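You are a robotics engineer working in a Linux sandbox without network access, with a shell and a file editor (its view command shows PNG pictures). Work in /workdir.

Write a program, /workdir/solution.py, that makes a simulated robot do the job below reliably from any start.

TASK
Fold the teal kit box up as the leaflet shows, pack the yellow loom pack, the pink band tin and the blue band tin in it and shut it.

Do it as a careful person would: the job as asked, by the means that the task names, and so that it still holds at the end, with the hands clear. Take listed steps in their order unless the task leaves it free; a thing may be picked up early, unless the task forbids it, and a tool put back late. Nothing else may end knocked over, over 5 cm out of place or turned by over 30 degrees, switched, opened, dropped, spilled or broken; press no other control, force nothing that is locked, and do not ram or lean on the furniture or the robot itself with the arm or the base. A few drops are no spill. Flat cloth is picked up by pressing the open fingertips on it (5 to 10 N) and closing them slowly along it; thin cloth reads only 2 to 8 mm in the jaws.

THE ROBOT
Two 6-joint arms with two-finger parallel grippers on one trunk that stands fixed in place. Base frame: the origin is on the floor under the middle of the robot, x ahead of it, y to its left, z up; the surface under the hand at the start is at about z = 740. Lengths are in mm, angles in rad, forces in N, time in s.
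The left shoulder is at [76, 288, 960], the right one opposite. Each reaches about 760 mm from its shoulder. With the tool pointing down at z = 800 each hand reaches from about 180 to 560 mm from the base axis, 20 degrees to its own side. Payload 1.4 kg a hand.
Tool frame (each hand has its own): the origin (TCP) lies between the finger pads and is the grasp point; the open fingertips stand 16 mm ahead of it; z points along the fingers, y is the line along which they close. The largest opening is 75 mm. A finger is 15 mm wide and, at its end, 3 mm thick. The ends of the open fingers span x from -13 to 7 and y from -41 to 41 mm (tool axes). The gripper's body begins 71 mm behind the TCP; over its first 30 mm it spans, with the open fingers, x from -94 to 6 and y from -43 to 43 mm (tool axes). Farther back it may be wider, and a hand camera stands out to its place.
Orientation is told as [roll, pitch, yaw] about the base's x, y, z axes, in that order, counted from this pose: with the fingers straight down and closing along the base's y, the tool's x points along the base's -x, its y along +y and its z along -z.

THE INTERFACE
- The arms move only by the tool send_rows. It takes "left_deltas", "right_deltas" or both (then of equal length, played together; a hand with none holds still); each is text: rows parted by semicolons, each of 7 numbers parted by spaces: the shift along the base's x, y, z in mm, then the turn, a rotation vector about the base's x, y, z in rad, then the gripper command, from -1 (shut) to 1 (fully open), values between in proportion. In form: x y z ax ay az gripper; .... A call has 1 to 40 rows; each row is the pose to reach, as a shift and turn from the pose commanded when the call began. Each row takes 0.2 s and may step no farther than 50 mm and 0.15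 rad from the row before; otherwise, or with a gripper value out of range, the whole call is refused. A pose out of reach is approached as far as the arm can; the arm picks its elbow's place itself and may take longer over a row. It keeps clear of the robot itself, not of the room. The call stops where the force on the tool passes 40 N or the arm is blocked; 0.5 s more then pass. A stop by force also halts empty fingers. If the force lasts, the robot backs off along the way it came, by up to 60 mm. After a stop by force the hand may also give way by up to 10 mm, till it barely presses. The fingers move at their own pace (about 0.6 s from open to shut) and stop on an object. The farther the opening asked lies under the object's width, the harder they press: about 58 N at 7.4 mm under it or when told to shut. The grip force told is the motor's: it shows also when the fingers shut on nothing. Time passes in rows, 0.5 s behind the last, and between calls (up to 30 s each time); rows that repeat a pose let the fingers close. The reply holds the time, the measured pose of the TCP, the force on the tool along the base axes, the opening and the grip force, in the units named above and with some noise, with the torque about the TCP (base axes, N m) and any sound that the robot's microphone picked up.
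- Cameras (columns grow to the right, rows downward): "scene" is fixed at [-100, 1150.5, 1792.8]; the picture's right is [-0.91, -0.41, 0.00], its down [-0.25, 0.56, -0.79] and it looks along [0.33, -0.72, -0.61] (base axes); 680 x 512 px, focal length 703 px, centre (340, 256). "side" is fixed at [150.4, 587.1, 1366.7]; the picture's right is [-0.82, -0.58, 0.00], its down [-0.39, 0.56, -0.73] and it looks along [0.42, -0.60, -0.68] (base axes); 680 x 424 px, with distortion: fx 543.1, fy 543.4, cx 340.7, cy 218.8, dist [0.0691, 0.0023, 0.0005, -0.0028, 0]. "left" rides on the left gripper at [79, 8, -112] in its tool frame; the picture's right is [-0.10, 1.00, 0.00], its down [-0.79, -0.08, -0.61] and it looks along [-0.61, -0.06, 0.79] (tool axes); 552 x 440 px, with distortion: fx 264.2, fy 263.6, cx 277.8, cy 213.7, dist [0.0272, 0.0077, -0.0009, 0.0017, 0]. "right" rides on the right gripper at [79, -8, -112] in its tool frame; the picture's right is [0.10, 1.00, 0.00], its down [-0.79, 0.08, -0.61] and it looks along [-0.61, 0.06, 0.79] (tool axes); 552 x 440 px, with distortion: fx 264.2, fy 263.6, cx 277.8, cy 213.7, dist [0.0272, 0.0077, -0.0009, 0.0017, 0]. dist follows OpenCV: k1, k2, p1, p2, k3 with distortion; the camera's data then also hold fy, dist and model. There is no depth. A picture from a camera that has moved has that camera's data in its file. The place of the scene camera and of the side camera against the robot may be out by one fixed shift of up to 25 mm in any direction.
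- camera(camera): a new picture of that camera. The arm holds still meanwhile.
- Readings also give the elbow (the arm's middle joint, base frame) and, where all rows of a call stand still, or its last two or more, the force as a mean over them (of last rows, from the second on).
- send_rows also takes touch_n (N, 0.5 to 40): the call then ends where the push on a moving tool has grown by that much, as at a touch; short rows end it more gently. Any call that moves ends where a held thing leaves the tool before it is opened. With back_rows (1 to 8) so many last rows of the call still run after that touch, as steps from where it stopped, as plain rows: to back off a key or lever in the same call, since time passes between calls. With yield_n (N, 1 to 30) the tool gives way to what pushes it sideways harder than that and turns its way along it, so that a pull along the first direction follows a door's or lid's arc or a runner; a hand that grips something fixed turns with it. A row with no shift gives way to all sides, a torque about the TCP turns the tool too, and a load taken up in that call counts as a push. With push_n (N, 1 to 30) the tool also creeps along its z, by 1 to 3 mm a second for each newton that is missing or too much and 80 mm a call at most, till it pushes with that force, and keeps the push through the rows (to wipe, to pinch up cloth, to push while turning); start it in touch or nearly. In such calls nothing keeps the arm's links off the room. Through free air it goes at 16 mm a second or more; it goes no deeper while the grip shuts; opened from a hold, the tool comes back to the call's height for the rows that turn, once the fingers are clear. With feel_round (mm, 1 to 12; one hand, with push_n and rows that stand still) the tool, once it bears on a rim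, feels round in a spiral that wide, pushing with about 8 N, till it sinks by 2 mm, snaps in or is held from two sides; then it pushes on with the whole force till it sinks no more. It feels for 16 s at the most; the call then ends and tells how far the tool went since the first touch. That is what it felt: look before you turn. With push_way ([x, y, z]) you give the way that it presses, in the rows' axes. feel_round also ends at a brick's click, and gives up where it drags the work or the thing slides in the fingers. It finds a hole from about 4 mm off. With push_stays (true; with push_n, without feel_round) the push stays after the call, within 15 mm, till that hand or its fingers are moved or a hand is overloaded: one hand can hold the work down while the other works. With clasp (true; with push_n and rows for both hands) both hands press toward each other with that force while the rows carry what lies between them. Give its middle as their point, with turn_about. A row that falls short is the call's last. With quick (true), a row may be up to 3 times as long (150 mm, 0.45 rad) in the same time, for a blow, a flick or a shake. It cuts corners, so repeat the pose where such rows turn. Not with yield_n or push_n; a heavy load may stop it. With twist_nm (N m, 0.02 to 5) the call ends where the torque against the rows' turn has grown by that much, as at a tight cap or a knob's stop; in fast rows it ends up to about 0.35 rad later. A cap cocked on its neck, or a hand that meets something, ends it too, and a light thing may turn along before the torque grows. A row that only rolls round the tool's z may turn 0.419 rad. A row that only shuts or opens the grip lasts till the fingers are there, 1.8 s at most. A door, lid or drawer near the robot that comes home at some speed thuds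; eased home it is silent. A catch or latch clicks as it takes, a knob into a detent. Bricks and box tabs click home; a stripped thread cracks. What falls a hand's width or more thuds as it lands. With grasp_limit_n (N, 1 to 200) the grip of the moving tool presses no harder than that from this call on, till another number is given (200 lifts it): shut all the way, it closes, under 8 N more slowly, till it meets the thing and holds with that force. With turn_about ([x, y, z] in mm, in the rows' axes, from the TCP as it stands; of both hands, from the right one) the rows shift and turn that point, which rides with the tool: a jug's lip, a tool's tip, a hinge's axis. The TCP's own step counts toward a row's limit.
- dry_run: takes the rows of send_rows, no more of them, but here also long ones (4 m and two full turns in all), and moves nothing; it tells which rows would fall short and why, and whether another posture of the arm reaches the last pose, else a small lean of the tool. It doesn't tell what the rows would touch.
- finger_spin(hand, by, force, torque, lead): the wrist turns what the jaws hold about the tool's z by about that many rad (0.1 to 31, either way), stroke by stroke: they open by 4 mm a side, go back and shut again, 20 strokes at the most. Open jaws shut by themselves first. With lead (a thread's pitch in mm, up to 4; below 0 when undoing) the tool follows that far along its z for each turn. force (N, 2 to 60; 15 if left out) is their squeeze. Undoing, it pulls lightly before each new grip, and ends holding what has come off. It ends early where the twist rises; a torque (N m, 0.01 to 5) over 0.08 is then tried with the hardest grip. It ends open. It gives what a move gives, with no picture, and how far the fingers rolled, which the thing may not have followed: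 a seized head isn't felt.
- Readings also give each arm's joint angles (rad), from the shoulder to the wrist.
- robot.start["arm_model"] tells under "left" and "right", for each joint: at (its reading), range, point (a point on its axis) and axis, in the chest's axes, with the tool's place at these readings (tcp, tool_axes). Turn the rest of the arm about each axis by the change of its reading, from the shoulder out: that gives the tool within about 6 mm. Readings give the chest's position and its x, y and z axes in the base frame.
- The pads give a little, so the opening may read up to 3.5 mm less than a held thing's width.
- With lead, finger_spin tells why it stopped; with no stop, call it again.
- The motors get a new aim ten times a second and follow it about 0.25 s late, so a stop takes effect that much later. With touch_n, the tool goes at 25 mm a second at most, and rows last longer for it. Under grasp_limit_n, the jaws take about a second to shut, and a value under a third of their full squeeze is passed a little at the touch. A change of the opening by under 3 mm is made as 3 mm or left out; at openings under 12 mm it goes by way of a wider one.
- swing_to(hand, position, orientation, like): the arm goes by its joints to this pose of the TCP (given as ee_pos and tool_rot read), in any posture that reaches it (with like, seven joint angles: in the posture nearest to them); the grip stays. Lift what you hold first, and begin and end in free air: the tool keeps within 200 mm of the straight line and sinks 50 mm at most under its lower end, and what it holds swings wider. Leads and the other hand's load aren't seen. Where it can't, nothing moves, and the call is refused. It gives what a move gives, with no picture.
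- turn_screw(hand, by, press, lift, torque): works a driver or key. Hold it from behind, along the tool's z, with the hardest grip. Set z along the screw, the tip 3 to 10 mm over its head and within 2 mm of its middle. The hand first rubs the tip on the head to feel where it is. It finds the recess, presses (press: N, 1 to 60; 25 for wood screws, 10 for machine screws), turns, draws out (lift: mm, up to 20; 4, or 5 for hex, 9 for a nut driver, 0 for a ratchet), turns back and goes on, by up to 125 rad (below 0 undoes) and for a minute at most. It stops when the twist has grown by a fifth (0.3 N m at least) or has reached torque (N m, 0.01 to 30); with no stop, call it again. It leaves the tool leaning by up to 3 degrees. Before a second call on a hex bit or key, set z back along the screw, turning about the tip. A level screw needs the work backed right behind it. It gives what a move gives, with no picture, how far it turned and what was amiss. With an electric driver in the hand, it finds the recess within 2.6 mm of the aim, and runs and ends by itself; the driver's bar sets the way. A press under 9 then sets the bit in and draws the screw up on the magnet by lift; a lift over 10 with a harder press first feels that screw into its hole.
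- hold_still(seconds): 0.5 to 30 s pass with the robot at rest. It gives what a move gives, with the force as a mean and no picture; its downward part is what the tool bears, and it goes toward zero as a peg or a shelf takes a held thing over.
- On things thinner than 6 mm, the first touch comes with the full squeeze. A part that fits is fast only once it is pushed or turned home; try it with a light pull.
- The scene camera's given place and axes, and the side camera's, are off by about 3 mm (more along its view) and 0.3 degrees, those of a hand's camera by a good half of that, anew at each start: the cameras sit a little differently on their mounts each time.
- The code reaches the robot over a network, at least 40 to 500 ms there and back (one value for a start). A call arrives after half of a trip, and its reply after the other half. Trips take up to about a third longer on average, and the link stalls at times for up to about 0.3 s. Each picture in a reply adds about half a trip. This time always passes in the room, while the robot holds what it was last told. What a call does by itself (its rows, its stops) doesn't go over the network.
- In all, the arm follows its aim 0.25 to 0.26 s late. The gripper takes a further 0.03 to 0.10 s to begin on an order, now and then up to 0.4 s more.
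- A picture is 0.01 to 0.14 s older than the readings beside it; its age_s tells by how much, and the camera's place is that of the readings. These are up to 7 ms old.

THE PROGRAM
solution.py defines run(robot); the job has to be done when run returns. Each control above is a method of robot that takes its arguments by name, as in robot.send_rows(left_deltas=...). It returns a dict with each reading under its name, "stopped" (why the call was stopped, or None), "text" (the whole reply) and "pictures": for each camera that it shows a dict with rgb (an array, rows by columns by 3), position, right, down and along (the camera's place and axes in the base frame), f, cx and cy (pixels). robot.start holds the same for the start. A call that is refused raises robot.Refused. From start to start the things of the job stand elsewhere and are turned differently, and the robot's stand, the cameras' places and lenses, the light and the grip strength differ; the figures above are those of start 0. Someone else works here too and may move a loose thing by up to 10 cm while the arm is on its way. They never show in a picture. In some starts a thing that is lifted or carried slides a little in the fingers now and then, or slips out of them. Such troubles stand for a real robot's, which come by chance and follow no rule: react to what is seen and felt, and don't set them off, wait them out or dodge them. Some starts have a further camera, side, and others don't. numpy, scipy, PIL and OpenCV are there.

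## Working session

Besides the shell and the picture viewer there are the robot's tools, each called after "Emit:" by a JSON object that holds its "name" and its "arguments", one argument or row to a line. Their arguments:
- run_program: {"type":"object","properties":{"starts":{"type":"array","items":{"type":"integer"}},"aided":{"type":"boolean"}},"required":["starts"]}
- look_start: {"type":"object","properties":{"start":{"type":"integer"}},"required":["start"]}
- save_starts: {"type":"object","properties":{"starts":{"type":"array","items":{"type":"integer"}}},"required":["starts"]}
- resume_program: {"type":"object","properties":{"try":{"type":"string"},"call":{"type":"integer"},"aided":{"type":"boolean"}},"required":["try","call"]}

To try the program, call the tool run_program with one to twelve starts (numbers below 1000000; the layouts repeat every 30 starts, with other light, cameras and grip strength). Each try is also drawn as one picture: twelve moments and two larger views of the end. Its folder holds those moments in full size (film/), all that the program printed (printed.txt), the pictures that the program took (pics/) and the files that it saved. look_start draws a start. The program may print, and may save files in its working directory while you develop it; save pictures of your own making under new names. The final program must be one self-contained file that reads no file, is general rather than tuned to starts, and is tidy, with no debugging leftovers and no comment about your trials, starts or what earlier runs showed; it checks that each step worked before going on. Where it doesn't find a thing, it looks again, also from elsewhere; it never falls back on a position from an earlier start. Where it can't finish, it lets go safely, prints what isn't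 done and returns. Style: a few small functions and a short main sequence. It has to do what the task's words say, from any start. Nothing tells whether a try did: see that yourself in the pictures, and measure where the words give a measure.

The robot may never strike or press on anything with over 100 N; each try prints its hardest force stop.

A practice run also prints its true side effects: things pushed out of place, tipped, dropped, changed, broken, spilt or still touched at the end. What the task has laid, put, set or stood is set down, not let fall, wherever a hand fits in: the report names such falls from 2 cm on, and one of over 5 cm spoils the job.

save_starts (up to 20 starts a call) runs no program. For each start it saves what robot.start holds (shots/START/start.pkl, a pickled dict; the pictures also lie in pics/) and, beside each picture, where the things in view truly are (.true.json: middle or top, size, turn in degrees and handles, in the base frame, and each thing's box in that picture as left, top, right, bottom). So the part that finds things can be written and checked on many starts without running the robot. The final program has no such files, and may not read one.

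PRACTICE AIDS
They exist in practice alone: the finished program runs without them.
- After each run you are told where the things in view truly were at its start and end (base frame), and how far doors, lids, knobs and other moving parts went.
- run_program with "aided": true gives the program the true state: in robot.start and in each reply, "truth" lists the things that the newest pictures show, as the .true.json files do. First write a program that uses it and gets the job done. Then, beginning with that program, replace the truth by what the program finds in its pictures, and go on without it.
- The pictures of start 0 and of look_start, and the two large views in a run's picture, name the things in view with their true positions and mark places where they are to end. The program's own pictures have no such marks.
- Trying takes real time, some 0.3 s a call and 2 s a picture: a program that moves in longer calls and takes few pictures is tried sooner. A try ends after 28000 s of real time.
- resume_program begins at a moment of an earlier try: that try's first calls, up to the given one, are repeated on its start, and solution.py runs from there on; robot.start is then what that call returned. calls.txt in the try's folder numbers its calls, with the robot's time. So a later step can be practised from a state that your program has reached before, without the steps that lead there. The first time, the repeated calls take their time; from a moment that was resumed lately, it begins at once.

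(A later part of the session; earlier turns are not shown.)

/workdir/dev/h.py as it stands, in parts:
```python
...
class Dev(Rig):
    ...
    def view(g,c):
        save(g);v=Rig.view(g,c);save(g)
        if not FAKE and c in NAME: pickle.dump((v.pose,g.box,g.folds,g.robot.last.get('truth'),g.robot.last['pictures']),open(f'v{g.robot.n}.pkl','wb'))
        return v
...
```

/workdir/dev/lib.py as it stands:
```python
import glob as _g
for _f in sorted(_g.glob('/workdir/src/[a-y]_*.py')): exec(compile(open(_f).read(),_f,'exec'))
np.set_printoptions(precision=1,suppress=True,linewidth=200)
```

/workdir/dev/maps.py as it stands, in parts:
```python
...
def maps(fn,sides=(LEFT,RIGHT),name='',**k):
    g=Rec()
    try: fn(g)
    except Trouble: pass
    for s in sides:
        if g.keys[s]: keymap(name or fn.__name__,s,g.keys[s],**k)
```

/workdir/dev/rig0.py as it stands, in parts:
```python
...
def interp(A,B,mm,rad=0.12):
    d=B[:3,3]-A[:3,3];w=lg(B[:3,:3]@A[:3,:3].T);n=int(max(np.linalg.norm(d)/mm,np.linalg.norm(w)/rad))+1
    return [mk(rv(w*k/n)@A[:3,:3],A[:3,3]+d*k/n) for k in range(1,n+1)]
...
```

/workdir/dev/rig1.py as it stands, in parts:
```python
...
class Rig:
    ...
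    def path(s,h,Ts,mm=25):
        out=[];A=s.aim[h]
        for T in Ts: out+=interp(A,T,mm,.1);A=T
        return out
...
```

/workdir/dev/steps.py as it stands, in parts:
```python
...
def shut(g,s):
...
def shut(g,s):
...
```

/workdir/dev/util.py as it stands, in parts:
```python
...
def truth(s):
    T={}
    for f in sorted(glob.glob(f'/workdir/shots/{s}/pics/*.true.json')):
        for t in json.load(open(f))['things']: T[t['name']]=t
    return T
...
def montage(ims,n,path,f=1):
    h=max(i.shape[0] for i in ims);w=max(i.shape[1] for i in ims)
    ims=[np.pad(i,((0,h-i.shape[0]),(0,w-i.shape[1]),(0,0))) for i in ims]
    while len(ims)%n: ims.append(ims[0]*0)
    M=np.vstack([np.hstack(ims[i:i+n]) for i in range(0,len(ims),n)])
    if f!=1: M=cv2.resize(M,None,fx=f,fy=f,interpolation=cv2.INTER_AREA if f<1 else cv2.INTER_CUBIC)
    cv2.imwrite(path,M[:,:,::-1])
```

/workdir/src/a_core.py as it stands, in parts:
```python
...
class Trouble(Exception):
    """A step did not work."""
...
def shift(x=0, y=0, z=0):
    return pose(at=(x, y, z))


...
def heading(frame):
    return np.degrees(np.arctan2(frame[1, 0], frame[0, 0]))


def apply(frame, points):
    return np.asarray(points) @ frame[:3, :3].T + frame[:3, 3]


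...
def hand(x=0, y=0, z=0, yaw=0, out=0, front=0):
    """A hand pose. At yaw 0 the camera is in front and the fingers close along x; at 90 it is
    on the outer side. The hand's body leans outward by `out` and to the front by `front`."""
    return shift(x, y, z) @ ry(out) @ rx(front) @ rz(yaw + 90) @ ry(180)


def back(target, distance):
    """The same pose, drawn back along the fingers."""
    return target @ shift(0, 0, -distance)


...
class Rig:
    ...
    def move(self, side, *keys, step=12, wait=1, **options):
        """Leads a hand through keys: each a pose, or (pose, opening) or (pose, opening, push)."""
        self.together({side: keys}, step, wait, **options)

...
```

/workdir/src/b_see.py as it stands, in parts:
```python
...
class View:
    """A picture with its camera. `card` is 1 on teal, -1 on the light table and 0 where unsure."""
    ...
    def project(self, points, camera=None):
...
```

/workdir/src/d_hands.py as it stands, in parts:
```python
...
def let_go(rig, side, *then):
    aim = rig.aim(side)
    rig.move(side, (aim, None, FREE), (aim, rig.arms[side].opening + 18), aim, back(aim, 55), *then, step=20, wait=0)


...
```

Emit:
{"name": "resume_program", "arguments": {
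  "try": "095_start2",
  "call": 268,
  "aided": true
}}

```text
start 2: the program ran to its end; ended at 437 s after 63 calls; force stops 0; side effects: none; picture: runs/096_start2/film.png
truly, at the start (base frame, mm): teal kit box middle [277.0, 108.0, 741.0], turned -106.0 degrees; yellow loom pack middle [504.0, -254.0, 758.0], turned -99.0 degrees; teal kit box inside top [281.0, 107.0, 742.0], turned -106.0 degrees; pink band tin middle [356.0, -231.0, 757.0], turned -99.0 degrees; blue band tin middle [430.0, -243.0, 757.0], turned -99.0 degrees; teal kit box back wall middle [350.0, 87.0, 741.0], turned to -0.0 degrees (shut 90.0, open 0.0); party goods board middle [430.0, -243.0, 744.0], turned -99.0 degrees; teal kit box right back ear middle [319.0, -13.0, 741.0], turned to 0.0 degrees (shut 90.0, open 0.0); teal kit box lid middle [422.0, 66.0, 741.0], turned to -0.0 degrees (shut 90.0, open 0.0); teal kit box right outer wall middle [246.0, 2.0, 741.0], turned to -0.0 degrees (shut 90.0, open 0.0); teal kit box left back ear middle [378.0, 189.0, 741.0], turned to 0.0 degrees (shut 90.0, open 0.0); teal kit box right lid wing middle [397.0, -26.0, 741.0], turned to 0.0 degrees (shut 90.0, open 0.0); teal kit box front wall middle [204.0, 130.0, 741.0], turned to 0.0 degrees (shut 90.0, open 0.0); teal kit box left outer wall middle [308.0, 215.0, 741.0], turned to -0.0 degrees (shut 90.0, open 0.0); teal kit box right wall top middle [239.0, -24.0, 741.0], turned to -0.0 degrees (shut 90.0, open 0.0); teal kit box left lid wing middle [450.0, 158.0, 741.0], turned to 0.0 degrees (shut 90.0, open 0.0)
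truly, at the end (base frame, mm): teal kit box middle [396.0, 89.0, 741.0], turned -85.0 degrees; yellow loom pack middle [504.0, -254.0, 758.0], turned -99.0 degrees; teal kit box inside top [400.0, 90.0, 742.0], turned -85.0 degrees; pink band tin middle [356.0, -231.0, 757.0], turned -99.0 degrees; blue band tin middle [430.0, -243.0, 757.0], turned -99.0 degrees; teal kit box left lid wing middle [428.0, 172.0, 844.0], turned to 83.9 degrees (shut 90.0, open 0.0); teal kit box left wall top middle [389.0, 173.0, 791.0], turned to 94.9 degrees (shut 90.0, open 0.0); teal kit box left inner wall middle [389.0, 170.0, 766.0], turned to 84.3 degrees (shut 90.0, open 0.0); teal kit box left outer wall middle [389.0, 175.0, 766.0], turned to 89.5 degrees (shut 90.0, open 0.0); teal kit box left front ear middle [360.0, 170.0, 764.0], turned to 89.4 degrees (shut 90.0, open 0.0); teal kit box right wall top middle [403.0, 6.0, 791.0], turned to 89.4 degrees (shut 90.0, open 0.0); teal kit box lid middle [452.0, 94.0, 841.0], turned to -5.6 degrees (shut 90.0, open 0.0); teal kit box right lid wing middle [461.0, -1.0, 842.0], turned to -0.9 degrees (shut 90.0, open 0.0); teal kit box left back ear middle [418.0, 175.0, 765.0], turned to 89.4 degrees (shut 90.0, open 0.0); teal kit box tuck flap middle [460.0, 95.0, 912.0], turned to 0.1 degrees (shut 90.0, open 0.0); teal kit box right outer wall middle [403.0, 4.0, 766.0], turned to 89.4 degrees (shut 90.0, open 0.0)
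truly, parts that move: teal kit box back wall turns from 90 (shut) to 0 (open) degrees: -0 at the start, -0 to 89.5 on the way, 89.5 at the end; teal kit box right back ear turns from 90 (shut) to 0 (open) degrees: 0 at the start, 0 to 89.4 on the way, 89.4 at the end; teal kit box lid turns from 90 (shut) to 0 (open) degrees: -0 at the start, -6 to 0.3 on the way, -5.6 at the end; teal kit box right outer wall turns from 90 (shut) to 0 (open) degrees: -0 at the start, -0 to 89.5 on the way, 89.4 at the end; teal kit box left back ear turns from 90 (shut) to 0 (open) degrees: 0 at the start, -14.1 to 172 on the way, 89.4 at the end; teal kit box right lid wing turns from 90 (shut) to 0 (open) degrees: 0 at the start, -0.9 to 0 on the way, -0.9 at the end; teal kit box front wall turns from 90 (shut) to 0 (open) degrees: 0 at the start, 0 to 90.4 on the way, 89.8 at the end; teal kit box left outer wall turns from 90 (shut) to 0 (open) degrees: -0 at the start, -0 to 90.5 on the way, 89.5 at the end
 aim [ 50. -51.  38.] at [ 52.2 -54.2  35.1] F [  0.    0.  -14.3] w 1.3
[279] fold_back_ear:10 l aim [114. 100.  14.] at [114.4  98.7  13.3] F [-0.1 -0.  -0.2] w 0.0
[280] box [0. 0. 0.] 0 tilt 0 bw=88 fw=89 lbe=-14 llw=35 rbe=89 riw=90 row=89 rwt=89
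[282] fold_back_ear:11 l aim [47. 38.  9.] at [46.4 43.5 15.2] F [-1.2  2.4 -2.8] w 0.0
[283] box [0. 0. 0.] -1 tilt 0 bw=84 fw=89 lbe=172 lfe=46 llw=104 rbe=89 riw=90 row=89 rwt=89
[285] fold_back_ear:12 l aim [65.  0. 65.] at [65.3 -1.2 63.8] F [ 0.2 -0.   0.2] w 0.0
[286] box [0. 0. 0.] -1 tilt 0 fw=90 l=-6 lbe=93 lfe=45 llw=55 rbe=89 riw=90 row=89 rwt=89
[294] box [0. 0. 0.] 0 tilt 0 fw=90 l=-6 lbe=93 lfe=92 llw=55 rbe=89 riw=90 row=89 rwt=89
[296] roll_side:41 l aim [205.  -4.   8.] at [206.2  -4.5   8.6] F [-1.4  1.3 -1.2] w 0.0
[297] box [0. 0. 0.] 0 tilt 0 bw=88 fw=90 lfe=92 rbe=89 riw=90 row=89 rwt=89
[299] roll_side:42 r aim [ 53.4 -51.   46.9] at [ 54.  -52.8  44.2] F [ 0.8 -0.2  1.4] w 1.3
[300] box [-0. -4.  7.] 0 tilt 5 bw=88 fw=90 l=-6 rbe=89 riw=90 row=89 rwt=89
[302] roll_side:43 l aim [178.  -4.   7.] at [178.5  -4.7   6.6] F [-0.6  0.6 -0.6] w 0.0
[303] box [-0. -4.  7.] 0 tilt 5 bw=88 fw=90 lbe=93 lfe=92 rbe=89 riw=90 row=89 rwt=89
[305] roll_side:44 r aim [ 50. -51.  38.] at [ 52.7 -56.1  35.1] F [ -0.6   0.5 -14.4] w 1.3
[306] box [ 1. -2.  0.] 0 tilt 0 bw=88 fw=90 lbe=93 lfe=92 liw=4 low=8 lwt=4 rbe=89 riw=90 row=89 rwt=89
[308] roll_side:45 l aim [95.2 -4.  81.4] at [95.  -5.4 80.2] F [-1.2  0.2 -0.1] w 0.0
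[309] box [ 1. -2.  0.] 0 tilt 0 fw=90 lbe=93 lfe=92 llw=71 low=82 lwt=4 rbe=89 riw=90 row=89 rwt=89
[311] roll_side:47 l aim [75.9 -4.  22.3] at [74.9 -3.6 22.8] F [ 0.3  0.4 -1.7] w 23.8
[312] box [ 2. -1.  0.] 0 tilt 0 fw=90 lbe=91 lfe=91 liw=50 llw=135 low=89 lwt=100 rbe=89 riw=90 row=89 rwt=89
[314] roll_side:49 l aim [84. -4. 22.] at [83.1 -3.9 22.8] F [ 0.1  0.5 -2.8] w 6.0
[315] box [ 1. -1.  0.] 0 tilt 0 fw=90 lbe=90 lfe=90 liw=105 llw=132 low=90 lwt=75 rbe=89 riw=90 row=89 rwt=89
   ! 317 heard: click
[317] roll_side:55 l aim [84. -4. 22.] at [84.7 -4.5 22.3] F [ 0.7 -0.1 -2.1] w 11.4
[318] box [ 1. -1.  0.] 0 tilt 0 fw=90 lbe=90 lfe=90 liw=84 llw=150 low=90 lwt=97 rbe=89 riw=90 row=89 rwt=89
[320] roll_side:56 l aim [58.  -4.  71.1] at [60.5 -5.9 71.6] F [-0.8  1.1 -1.8] w 26.2
[321] box [2. 0. 0.] 0 tilt 0 fw=90 lbe=89 lfe=89 liw=84 llw=84 low=90 lwt=95 rbe=89 riw=90 row=89 rwt=89
[331] box [2. 0. 0.] 0 tilt 0 l=-6 lbe=89 lfe=89 liw=84 llw=84 low=90 lwt=95 row=89 rwt=89
```

```bash
cd /workdir; cat > src/g_lid.py <<'E'


# ---------------------------------------------------------------- the lid

def lid_frame(lid):
    """z runs up the lid from its crease, y out of its outer face; at 0 it is upright, at 90 shut."""
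    return shift(0, 51, 50.75) @ rx(lid)


def tuck_frame(lid, tuck):
    return lid_frame(lid) @ shift(0, 0, 99.6) @ rx(tuck)


def turn_wing(rig, side):
    """Pinches a straight wing and turns it forward."""
    def held(angle):
        return shift(77.2, 51) @ rz(-angle) @ hand(26, 0, 112, 90, np.interp(angle, (0, 135), (30, 20)))

    rig.move(side, (back(held(0), 70), 45, FREE), held(0), (held(0), 0), step=20, wait=2)
    if not 0.5 < rig.arms[side].opening < 3:
        raise Trouble("a wing is not between the fingers")
    rig.move(side, *map(held, (20, 45, 70, 90, 115, 135, 115, 90, 72)), (held(72), 30), back(held(72), 60))
    rig.folds["wing", side] = 70


def crease_wing(rig, side):
    """Squeezes a wing against the lid, from where it springs back to square."""
    def jaws(x, width, ahead=25):
        return hand(77.2 + x, 51 - ahead + width / 2, 105, 90, 45), width

    rig.move(side, (*jaws(75, 45), FREE), step=25, wait=0)
    rig.move(side, jaws(25, 45), jaws(-22, 45))
    rig.move(side, jaws(-22, 5, 4.5), step=6, wait=2)
    rig.move(side, jaws(-22, 45), jaws(25, 45), jaws(75, 45), wait=0)
    rig.folds["wing", side] = 92


def fold_tuck(rig):
    """Pinches the tuck flap and turns it while it leads the lid back, where that stays open."""
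    def held(lid, tuck):
        return tuck_frame(lid, tuck) @ hand(42, 0, 24, 90, 20)

    rig.move(RIGHT, (shift(110) @ held(0, 28), 70, FREE), held(0, 28), (held(0, 28), 0), step=20, wait=2)
    if not 0.5 < rig.arms[RIGHT].opening < 3:
        raise Trouble("the tuck flap is not between the fingers")
    rig.move(RIGHT, *[held(-90 * share, 28 + 112 * share) for share in np.linspace(0, 1, 8)[1:]])
    rig.move(RIGHT, held(-75, 117), held(-60, 95), held(-45, 72), (held(-45, 72), 30), back(held(-45, 72), 50))
    rig.folds.update({"lid": -44, "tuck": 70})


def shut_lid(rig):
    """Draws the lid forward by its tuck flap, leads that behind the front wall and presses the lid home."""
    turned = hand(yaw=90, out=22)

    def draw(lid, tuck, width=32, lean=20, along=27):
        return shift(*apply(tuck_frame(lid, tuck), (32, 1, along))) @ rx(lean) @ shift(0, width / 2 + 1.5) @ turned, width

    def cradle(lid, tuck, depth=25):
        half = (180 - tuck) / 2
        between = lid_frame(lid) @ shift(32, 0, 99.6) @ rx(-half) @ shift(0, 0, -depth * cos(half))
        return between @ rx(max(0, 18 - lid + half)) @ turned, 50 * sin(half) + 3 * cos(half)

    def press(lid, width=54, lean=12, force=0):
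        return shift(*apply(lid_frame(lid), (32, 1, 73))) @ rx(lean) @ shift(0, -width / 2) @ turned, width, (0, 0, -force)

    start = draw(-58, 70)[0]
    rig.move(RIGHT, (shift(70) @ back(start, 65), 32, FREE), back(start, 65), start, step=25, wait=0)
    rig.move(RIGHT, draw(-44, 72), draw(-30, 78), draw(-15, 83), draw(0, 88), draw(10, 95))
    rig.move(RIGHT, draw(18, 105), draw(23, 120), draw(25, 135, 26, 18, 30), cradle(32, 130, 27), step=8, wait=2)
    let_go(rig, LEFT, hand(200, -30, 130, 60, 20, 10))
    rig.move(RIGHT, cradle(40, 130), cradle(48, 130), cradle(58, 130), step=10)
    rig.move(RIGHT, cradle(66, 125), cradle(71, 120), step=8)
    rig.move(RIGHT, press(73, 48, 15), press(76), press(84), press(90, force=3), press(90, force=10), step=6)
    rig.move(RIGHT, press(90), press(80), press(60), shift(z=40) @ press(60)[0], wait=0)
    rig.folds.update({"lid": 90, "tuck": 90})
E
cat > /tmp/m.py <<'E'
import sys;sys.path.insert(0,'/workdir/dev')
from maps import *
k=dict(xs=(335,365),ys=(40,100,150),yaws=(-20,-10,0,10))
maps(lambda g:turn_wing(g,RIGHT),name='turn',**k)
maps(lambda g:crease_wing(g,RIGHT),name='vee',**k)
maps(fold_tuck,**k)
maps(shut_lid,sides=(RIGHT,),**k)
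maps(lambda g:crease_wing(g,LEFT),name='vee',xs=(350,392),ys=(80,160,240),yaws=(0,10,20,30))
E
python3 /tmp/m.py
```

```text
turn right yaws (-20, -10, 0, 10)
  335   40    5(6:22 )       16(6:22 )       26(4:22 )       27(4:19 )    
  335  100   -0(6:22 )       11(6:22 )       16(4:22 )       19(4:22 )    
  335  150   -4(6:22 )       -1(4:22 )        1(4:22 )        3(4:22 )    
  365   40    8(6:22 )       19(6:22 )       24(4:22 )       23(4:19 )    
  365  100    3(6:22 )        9(4:22 )       13(4:22 )       15(4:22 )    
  365  150  -99(x:22 )      -99(x:22 )      -99(x:22 )      -99(x:22 )    
vee right yaws (-20, -10, 0, 10)
  335   40   31(3:31 )       43(3:31 )       45(5:31 )       36(6:31 )    
  335  100   36(3:31 )       46(3:31 )       48(5:31 )       45(5:31 )    
  335  150   42(3:31 )       52(3:31 )       51(5:31 )       46(5:34 )    
  365   40   38(3:31 )       48(5:31 )       45(5:31 )       34(6:31 )    
  365  100   42(3:31 )       53(5:31 )       47(5:31 )       44(5:31 )    
  365  150   48(3:31 )       56(5:31 )       50(5:34 )       46(5:34 )    
fold_tuck right yaws (-20, -10, 0, 10)
  335   40   44(3:43 )       45(3:43 )       48(3:43 )       48(6:43 )    
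  335  100   51(5:46 )       54(4:47 )       55(4:47 )       53(6:46 )    
  335  150   44(4:43 )       48(4:47 )       49(4:47 )       49(4:47 )    
  365   40   48(3:43 )       49(3:43 )       53(3:43 )       45(6:43 )    
  365  100   50(4:47 )       52(4:47 )       53(4:47 )       51(4:47 )    
  365  150   43(4:47 )       46(4:47 )       46(4:47 )       45(4:47 )    
shut_lid right yaws (-20, -10, 0, 10)
  335   40   50(4:67 )b-22   45(3:72 )b-28   37(3:72 )b-24   32(3:72 )b-14
  335  100   45(4:67 )b-19   44(4:67 )b-25   42(4:67 )b-21   37(4:67 )b-10
  335  150   40(4:67 )b-17   38(4:67 )b-23   34(4:67 )b-19   16(3:67 )b-8 
  365   40   48(4:67 )b-5    46(4:67 )b-4    40(3:72 )b2     36(3:72 )b13 
  365  100   43(4:67 )b-2    41(4:67 )b-1    37(4:67 )b6     31(4:67 )b17 
  365  150   36(4:67 )b0     33(4:67 )b1    -99(x:67 )      -99(x:67 )    
vee left yaws (0, 10, 20, 30)
  350   80   21(6:34 )       33(6:34 )       38(3:34 )       26(3:34 )    
  350  160    3(6:31 )       12(6:31 )       22(6:34 )       34(6:34 )    
  350  240  -10(6:34 )       -4(6:34 )        4(6:34 )       12(6:31 )    
  392   80   22(6:34 )       34(6:34 )       45(5:31 )       34(3:34 )    
  392  160    6(6:31 )       16(6:31 )       27(6:34 )       39(6:34 )    
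  392  240   -7(6:34 )        1(6:31 )       10(6:31 )       20(6:34 )    
```

```bash
cd /workdir; cat dev/util.py | head -50; cat > /tmp/m.py <<'E'
import sys;sys.path.insert(0,'/workdir/dev')
from util import *
ims=[]
for n in range(30):
    t=truth(n);it=[t[k] for k in ('pink band tin','blue band tin','yellow loom pack') if k in t]
    print(n,[tuple(int(v) for v in i['centre'][:2]) for i in it],[i.get('yaw',i.get('turn')) for i in it][:1],end=' ; ')
for n in (0,3,7,12,19,21,25,28):
    S=start(n);p=S['pictures']['right'];im=p['rgb'][::-1,::-1].copy();ims.append(im)
montage(ims,4,'/workdir/pics/a.png',.7)
E
python3 /tmp/m.py
```

```text
import json,glob,pickle,numpy as np,cv2
from scipy.spatial.transform import Rotation as Rot
def loadpic(path):
    p=json.load(open(path[:-4]+'.json')); p={k:(np.array(v) if isinstance(v,list) else v) for k,v in p.items()}
    p['rgb']=cv2.imread(path)[:,:,::-1].copy(); return p
def truth(s):
    T={}
    for f in sorted(glob.glob(f'/workdir/shots/{s}/pics/*.true.json')):
        for t in json.load(open(f))['things']: T[t['name']]=t
    return T
def start(s): return pickle.load(open(f'/workdir/shots/{s}/start.pkl','rb'))
def Kd(p): return np.array([[p['f'],0,p['cx']],[0,p.get('fy',p['f']),p['cy']],[0,0,1.]]),np.array(p.get('dist',[0,0,0,0,0]),float)
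def camT(p):
    T=np.eye(4);M=np.array([p['right'],p['down'],p['along']]).T
    U,_,V=np.linalg.svd(M);T[:3,:3]=U@V;T[:3,3]=p['position'];return T
def proj(p,Tcam,P):
    q=(np.asarray(P,float)-Tcam[:3,3])@Tcam[:3,:3]
    x=q[...,0]/q[...,2];y=q[...,1]/q[...,2];K,d=Kd(p);r=x*x+y*y;k=1+d[0]*r+d[1]*r*r+d[4]*r**3
    return np.stack([K[0,0]*(x*k+2*d[2]*x*y+d[3]*(r+2*x*x))+K[0,2],K[1,1]*(y*k+d[2]*(r+2*y*y)+2*d[3]*x*y)+K[1,2]],-1)
def boxT(t):
    T=np.eye(4);T[:3,:3]=Rot.from_euler('z',t['yaw'],degrees=True).as_matrix();T[:3,3]=t['centre'];return T
def rect(p,Tcam,x0,x1,y0,y1,s,z=0.75):
    X,Y=np.meshgrid(np.arange(x0,x1,1/s),np.arange(y1,y0,-1/s))
    uv=proj(p,Tcam,np.stack([X,Y,X*0+z],-1)).astype(np.float32)
    return cv2.remap(p['rgb'],uv[...,0],uv[...,1],cv2.INTER_CUBIC)
def montage(ims,n,path,f=1):
    h=max(i.shape[0] for i in ims);w=max(i.shape[1] for i in ims)
    ims=[np.pad(i,((0,h-i.shape[0]),(0,w-i.shape[1]),(0,0))) for i in ims]
    while len(ims)%n: ims.append(ims[0]*0)
    M=np.vstack([np.hstack(ims[i:i+n]) for i in range(0,len(ims),n)])
    if f!=1: M=cv2.resize(M,None,fx=f,fy=f,interpolation=cv2.INTER_AREA if f<1 else cv2.INTER_CUBIC)
    cv2.imwrite(path,M[:,:,::-1])
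0 [(371, -130), (401, -199), (430, -267)] [-157.0] ; 1 [(419, -190), (494, -198), (568, -207)] [-97.0] ; 2 [(356, -231), (430, -243), (504, -254)] [-99.0] ; 3 [(431, -260), (466, -326), (502, -392)] [-152.0] ; 4 [(515, -137), (496, -210), (477, -282)] [165.0] ; 5 [(577, -261), (602, -191), (628, -120)] [-20.0] ; 6 [(305, -287), (277, -218), (249, -148)] [22.0] ; 7 [(373, -166), (424, -221), (476, -275)] [-136.0] ; 8 [(421, -220), (486, -258), (550, -297)] [-121.0] ; 9 [(316, -181), (304, -256), (292, -330)] [171.0] ; 10 [(325, -169), (391, -205), (457, -241)] [-119.0] ; 11 [(467, -229), (447, -157), (426, -85)] [16.0] ; 12 [(373, -325), (393, -253), (412, -181)] [-15.0] ; 13 [(333, -166), (402, -194), (472, -222)] [-112.0] ; 14 [(362, -90), (404, -152), (446, -214)] [-146.0] ; 15 [(352, -385), (367, -311), (382, -238)] [-12.0] ; 16 [(370, -347), (328, -285), (287, -222)] [34.0] ; 17 [(526, -254), (451, -247), (376, -240)] [85.0] ; 18 [(291, -236), (355, -275), (420, -313)] [-121.0] ; 19 [(467, -295), (431, -361), (396, -427)] [152.0] ; 20 [(294, -234), (362, -202), (430, -170)] [-65.0] ; 21 [(338, -153), (387, -96), (436, -40)] [-41.0] ; 22 [(432, -181), (409, -253), (386, -324)] [162.0] ; 23 [(404, -224), (477, -208), (550, -191)] [-77.0] ; 24 [(358, -114), (374, -187), (390, -260)] [-168.0] ; 25 [(492, -206), (438, -258), (384, -311)] [134.0] ; 26 [(383, -238), (366, -165), (350, -91)] [12.0] ; 27 [(414, -88), (393, -160), (371, -232)] [163.0] ; 28 [(509, -238), (436, -258), (364, -278)] [105.0] ; 29 [(300, -395), (353, -343), (407, -291)] [-46.0] ; 
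```

View /workdir/pics/a.png

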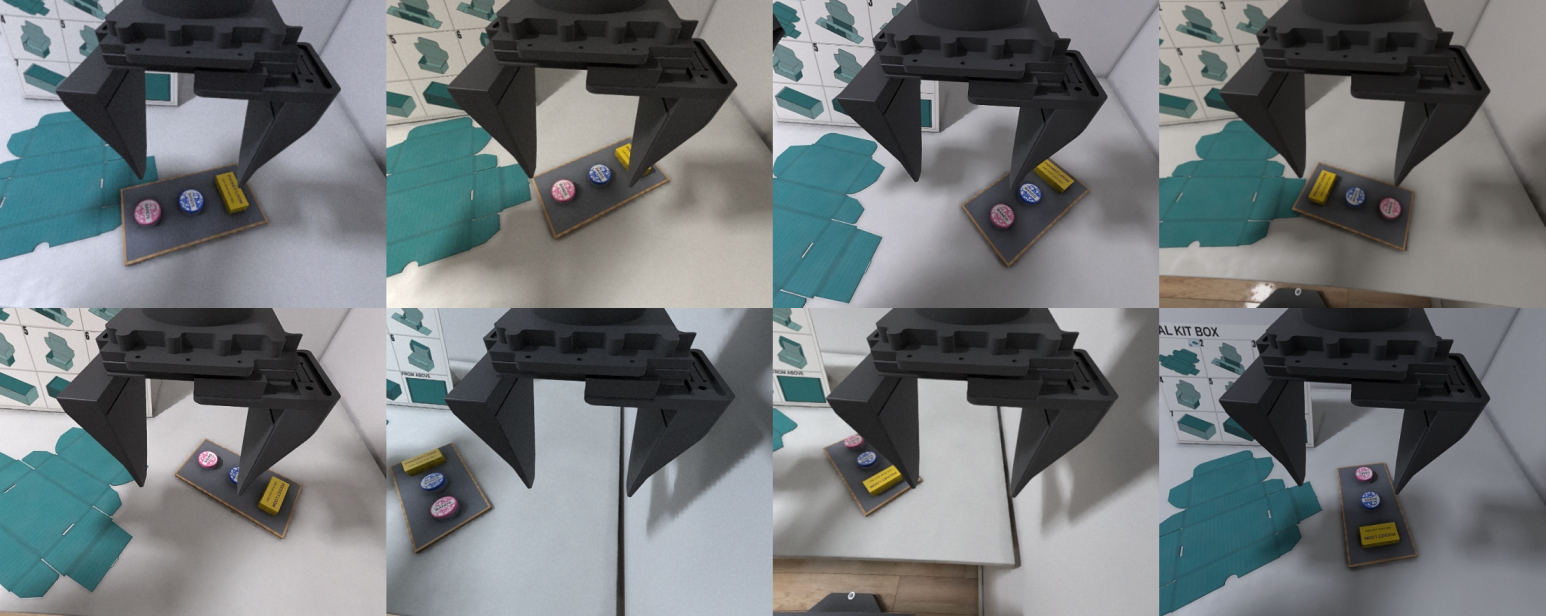

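```bash
cd /workdir; cat > src/h_goods.py <<'E'


# ---------------------------------------------------------------- the goods

# For each thing: its hue, the least saturation, its length and its width.
GOODS = {"yellow loom pack": (52, 0.5, 70, 34), "pink band tin": (335, 0.25, 42, 42), "blue band tin": (225, 0.38, 42, 42)}
BOARD = 8.0
CORNER = np.array([150.0, -600.0])


def top_view(view):
    """Hue, saturation and brightness on the right of the table, a pixel a mm, at the goods' height."""
    grey = view.rgb[::4, ::4].reshape(-1, 3) + 1
    grey = grey[(grey.min(1) > 0.7 * grey.max(1)) & (grey.mean(1) > np.median(grey))]
    rgb = view.rgb / np.median(grey, 0)
    x, y = np.mgrid[:620, :750] + CORNER[:, None, None]
    pixels = view.project(np.dstack([x, y, np.full_like(x, TABLE + BOARD + 10)])).astype(np.float32)
    return cv2.cvtColor(cv2.remap(rgb, pixels, None, cv2.INTER_LINEAR), cv2.COLOR_RGB2HSV)


def find_goods(view):
    """The goods that a picture shows whole: for each the pose of its underside, x along its length."""
    hsv, found = top_view(view), {}
    for name, (hue, saturation, length, width) in GOODS.items():
        mask = (np.abs((hsv[..., 0] - hue + 180) % 360 - 180) < 16) & (hsv[..., 1] > saturation) & (hsv[..., 2] > 0.15)
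        mask = cv2.morphologyEx(np.uint8(mask), cv2.MORPH_OPEN, np.ones((3, 3)))
        mask = cv2.morphologyEx(mask, cv2.MORPH_CLOSE, cv2.getStructuringElement(cv2.MORPH_ELLIPSE, (25, 25)))
        blobs = cv2.findContours(mask, cv2.RETR_EXTERNAL, cv2.CHAIN_APPROX_NONE)[0]
        for blob in sorted(blobs, key=cv2.contourArea):
            (y, x), sides, turn = cv2.minAreaRect(blob)
            if length - 6 < max(sides) < length + 30 and width - 6 < min(sides) < width + 26:
                found[name] = shift(*(CORNER + (x, y)), TABLE + BOARD) @ rz(90 * (sides[0] > sides[1]) - turn)
    return found
E
cat > /tmp/m.py <<'E'
import sys;sys.path.insert(0,'/workdir/dev')
from lib import *
import util
ims=[]
for n in range(30):
    t=util.truth(n);S=util.start(n);o=[]
    for c,p in S['pictures'].items():
        if c=='left': continue
        v=View(p);f=find_goods(v);o.append(c[:2]+':'+' '.join('%3.0f,%3.0f'%tuple(f[k][:2,3]-t[k]['centre'][:2])+('(%3.0f)'%((heading(f[k])-t[k]['yaw']+90)%180-90) if 'pack' in k else '') if k in f else '   -   '+'     '*('pack' in k) for k in GOODS))
        if n in (0,4,5,9,11,14,17,21,23,28) and c!='side':
            h=top_view(v);x,y=(np.array(t['blue band tin']['centre'][:2])-CORNER).astype(int)
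            im=np.clip(cv2.cvtColor(h,cv2.COLOR_HSV2RGB)*220,0,255).astype(np.uint8);ims.append(cv2.getRectSubPix(im,(240,240),(float(y),float(x)))[::-1,::-1])
    print('%2d'%n,' | '.join(o))
util.montage(ims,5,'/workdir/pics/a.png',1)
E
python3 /tmp/m.py
```

```text
 0 sc:   -           0, -8    -    | ri: -0,  4( -1)   3,  8    -    | si:   -           0,-15    -   
 1 sc:   -           2,-33   3,-33 | ri:-19, -7( -4)    -       -    | si: 18,-35(  1)    -       -   
 2 sc: -4,-23(  1)  -6,-25  -3,-24 | ri: 16,  9( -2)  10, 12    -    | si:   -            -       -   
 3 sc: -3,-30( -1)  -7,-30    -    | ri: 31, 18(-38)    -       -    | si:   -            -       -   
 4 sc:   -          13,-23    -    | ri:  9,  2(  3)  -0,  9    -    | si:  9,-19(  2)    -       -   
 5 sc: 18,-17(  1)    -       -    | ri:-17, -2(  0)    -    -11,  2 | si:  3,-19( -0)   4,-24   5,-18
 6 sc: -8, -6( -1)    -       -    | ri:  3, -4(  2)  11, -5   6, -3 | si:   -            -       -   
 7 sc:  3,-20( -1)  -0,-22    -    | ri: -2,  9( -2)  -1,  7    -    | si: -9,-15( -1) -12,-14  -7,-15
 8 sc:  1,-22( -2)    -       -    | ri: 35,-39(-43)  30,-16    -    | si:-12,  0( -0) -15,  0    -   
 9 sc: -7, -1( -0)  -8,  1  -9,  0 | ri: -3, -1(  2)  -8, -0    -    | si: 25,  6(-30)    -       -   
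10 sc:   -           7,-26    -    | ri:   -          11, 12    -    | si: -8, -6( -0) -10, -5  -7, -1
11 sc: -1,-12( -0)   5,-14    -    | ri: -0,-11( -1)    -      0,-10 | si:   -           7, -0    -   
12 sc:   -           3,-27   2,-23 | ri: 13,  9(  1)  17,  7  16,  6 | si:   -            -       -   
13 sc: 13,-26( -0)   8,-29    -    | ri: 10,  2(  3)   2, -7    -    | si: -8,  8( -0) -15,  8  -8,  7
14 sc: 11,-21( -1)    -     12,-20 | ri: -9,  1(  2) -17, -3    -    | si:  2,-21( -2)   1,-18    -   
15 sc: -2, -2(  1)   1, -1    -    | ri: -2, -6( -0)  -0, -6  -2, -5 | si:   -            -       -   
16 sc:   -            -       -    | ri: -1,  0(  2)   6,  0   2,  2 | si:   -            -       -   
17 sc:   -           7, -3    -    | ri:  9,  3( -5)  11, -8   5, -3 | si:   -           5,-17    -   
18 sc:   -          12,-28    -    | ri:  1,  1(  5)  -2, -7    -    | si: -6,  4(  0) -13,  5  -8,  3
19 sc: -8,-10(  0)  -9, -4    -    | ri: 22,  7( -0)  28, 11    -    | si:   -            -       -   
20 sc:  2,-26(  0)   2,-31    -    | ri:  7, 11( -1)   4, 13   5, 12 | si:-10,  2(  0) -12, -1 -11, -1
21 sc:   -            -       -    | ri:  8,-12( -4)   9, -0    -    | si:   -            -       -   
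22 sc:   -          -6,-13    -    | ri:-18, -5( -4)    -       -    | si:   -            -       -   
23 sc: 33,-30(  0)  31,-28    -    | ri:   -          -2,-19    -    | si:  1,-25( -0)  -2,-27   1,-23
24 sc:   -          10,-30    -    | ri: -1,  3( -2)   7,  7    -    | si:  0,-27(  1)  -2,-25    -   
25 sc:   -          26,-10    -    | ri: -8, 12(  2) -15, 20 -12, 12 | si:  9,-16(  0)    -       -   
26 sc:   -          17,-25  13,-18 | ri: 12,  9( -0)   8,  7  11,  9 | si: -7,  3( -0)  -6,  0    -   
27 sc:-10,-10(  1) -12, -7 -12, -8 | ri:  4,  8(  1)   3, 13    -    | si: 10, -9(  1)    -       -   
28 sc: -8,-12(  2)  -5,-10    -    | ri:-20,-12( -1) -31,-14    -    | si:   -            -       -   
29 sc:   -          12,-21  11,-19 | ri: -0,  7( -1)   2,  5   3,  8 | si:   -         -19,-38 -16,-37
```

View /workdir/pics/a.png

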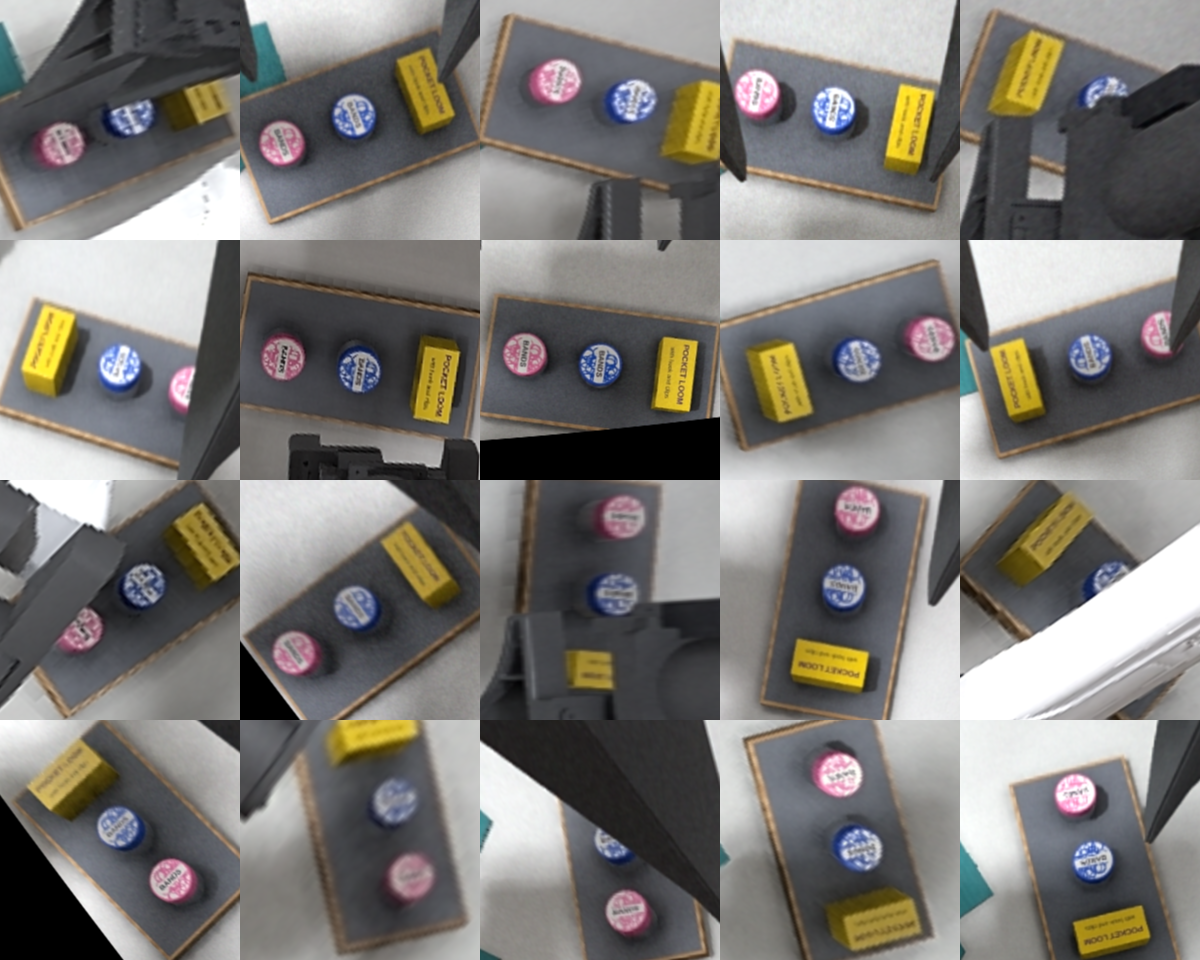

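```bash
cd /workdir; cat > src/h_goods.py <<'E'


# ---------------------------------------------------------------- the goods

# For each thing: its hue, the least saturation, its length and width, and the height of its colour.
GOODS = {"yellow loom pack": (52, 0.5, 70, 34, 10), "pink band tin": (338, 0.22, 42, 42, 16),
         "blue band tin": (220, 0.3, 42, 42, 16)}
BOARD = 8.0
CORNER = np.array([170.0, -560.0])


def top_view(view, height):
    """Hue, saturation and brightness over the right of the table, a pixel a mm; the table is white."""
    grey = view.rgb[::4, ::4].reshape(-1, 3) + 1
    grey = grey[(grey.min(1) > 0.7 * grey.max(1)) & (grey.mean(1) > np.median(grey))]
    x, y = np.mgrid[:600, :700] + CORNER[:, None, None]
    pixels = view.project(np.dstack([x, y, np.full_like(x, height)])).astype(np.float32)
    flat = cv2.remap(view.rgb / np.median(grey, 0), pixels, None, cv2.INTER_LINEAR)
    return cv2.cvtColor(cv2.GaussianBlur(flat, (0, 0), 1), cv2.COLOR_RGB2HSV)


def find_thing(view, name, support=TABLE + BOARD):
    """The pose of a thing's underside, x along its length, if the picture shows it whole."""
    hue, saturation, length, width, height = GOODS[name]
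    hsv = top_view(view, support + height)
    off = np.abs((hsv[..., 0] - hue + 180) % 360 - 180)
    mask = (off < (11 if length > width else 20)) & (hsv[..., 1] > saturation) & (hsv[..., 2] > 0.2)
    _, share, _, peak = cv2.minMaxLoc(cv2.GaussianBlur(np.float32(mask), (0, 0), 14))
    points = np.argwhere(cv2.morphologyEx(np.uint8(mask), cv2.MORPH_OPEN, np.ones((2, 2))))
    points = points[norm(points - peak[::-1], axis=1) < length / 2 + 16]
    if share < 0.15 or len(points) < 100:
        return None
    middle, sides, turn = cv2.minAreaRect(np.float32(points))
    if not (length - 7 < max(sides) < length + 22 and width - 7 < min(sides) < width + 22):
        return None
    return shift(*(CORNER + middle - 0.5), support) @ rz(turn + 90 * (sides[0] < sides[1]))
E
cat > /tmp/m.py <<'E'
import sys;sys.path.insert(0,'/workdir/dev')
from lib import *
import util
for n in range(30):
    t=util.truth(n);S=util.start(n);o=[]
    for c,p in S['pictures'].items():
        if c in('left','side'): continue
        v=View(p);f={k:find_thing(v,k) for k in GOODS};o.append(c[:2]+':'+' '.join('%3.0f,%3.0f'%tuple(f[k][:2,3]-t[k]['centre'][:2])+('(%3.0f)'%((heading(f[k])-t[k]['yaw']+90)%180-90) if 'pack' in k else '') if f[k] is not None else '   -   '+'     '*('pack' in k) for k in GOODS))
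    print('%2d'%n,' | '.join(o))
E
time python3 /tmp/m.py
```

```text
 0 sc:   -          -2,  2    -    | ri:  0,  4( -1)   4,  8  -2,  7
 1 sc:   -           2,-24   4,-22 | ri:-19, -6( -5) -18, -0 -22, -4
 2 sc:   -          -5,-19  -3,-19 | ri: 16, 10( -2)   9, 12   9, 10
 3 sc:   -          -3,-22  -1,-19 | ri: 32, 18(-38)  -0, -3   6, -1
 4 sc:   -          12,-16  11,-18 | ri: 10,  3(  3)  -5,  8  -0,  9
 5 sc: 18,-17(  0)    -       -    | ri:-16, -1(  2)    -    -15,  1
 6 sc: -8, -6( -1)  -2, -7   2, -4 | ri:  3, -4(  2)  10, -3   6, -3
 7 sc:   -          -0,-14    -    | ri: -1, 10( -2)   1, 10  -2, 11
 8 sc:  1,-22( -1)    -     -2,-15 | ri: 35,-39(-43)  26,-19    -   
 9 sc: -7, -1(  0)  -4,  2  -5,  2 | ri: -2, -1(  2)  -8, -0  -5,  0
10 sc:   -           3,-15   4,-13 | ri:   -          10, 12   3, 12
11 sc: -0,-12( -0)   5,-11   5, -5 | ri:  0,-10( -1)  -1, -5   0,-10
12 sc:   -           2,-20  -1,-19 | ri: 14, 10(  2)  14,  8  12,  8
13 sc:   -           7,-19  11,-17 | ri: 10,  3(  4)   4, -6   4, -3
14 sc:   -            -      6,-17 | ri: -8,  1(  3) -16, -7 -18, -7
15 sc:   -           4,  5    -    | ri: -1, -6( -0)  -2, -4  -2, -6
16 sc:   -            -       -    | ri: -0,  1(  1)   3,  2   1,  2
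17 sc:   -           7,  5   6,  7 | ri: 10,  4( -5)   9, -9   9, -3
18 sc:   -           9,-19   9,-16 | ri:  2,  2(  4)  -2, -6  -0, -2
19 sc:   -          -5, -3  -7, -1 | ri: 22,  8( -0)  26, 12    -   
20 sc:   -           2,-22   4,-19 | ri:  7, 12( -1)   4, 14   5, 14
21 sc:   -            -       -    | ri:  8,-12( -4)   6, -3   8,-12
22 sc:   -          -1,-11  -3, -6 | ri:-17, -4( -5) -11, -9    -   
23 sc: 33,-29(  1)  27,-25    -    | ri:   -          -5,-22    -   
24 sc:   -           9,-18    -    | ri: -1,  3( -3)   6,  6   1,  5
25 sc:   -          20, -3  18, -3 | ri: -7, 12(  2) -17, 15 -15, 12
26 sc:   -          12,-17  12,-12 | ri: 12, 10( -1)   6,  9   9, 10
27 sc: -9,-10(  1)  -8, -7  -9, -5 | ri:  5,  9(  1)   3, 12   1, 11
28 sc: -7,-12(  3)  -3, -6  -3, -4 | ri:-20,-11( -1) -34,-14 -25,-12
29 sc:   -          10,-16  14,-21 | ri:  0,  8( -1)  -1,  8  -0,  8
real	0m12.279s
user	0m10.886s
sys	0m2.077s
```

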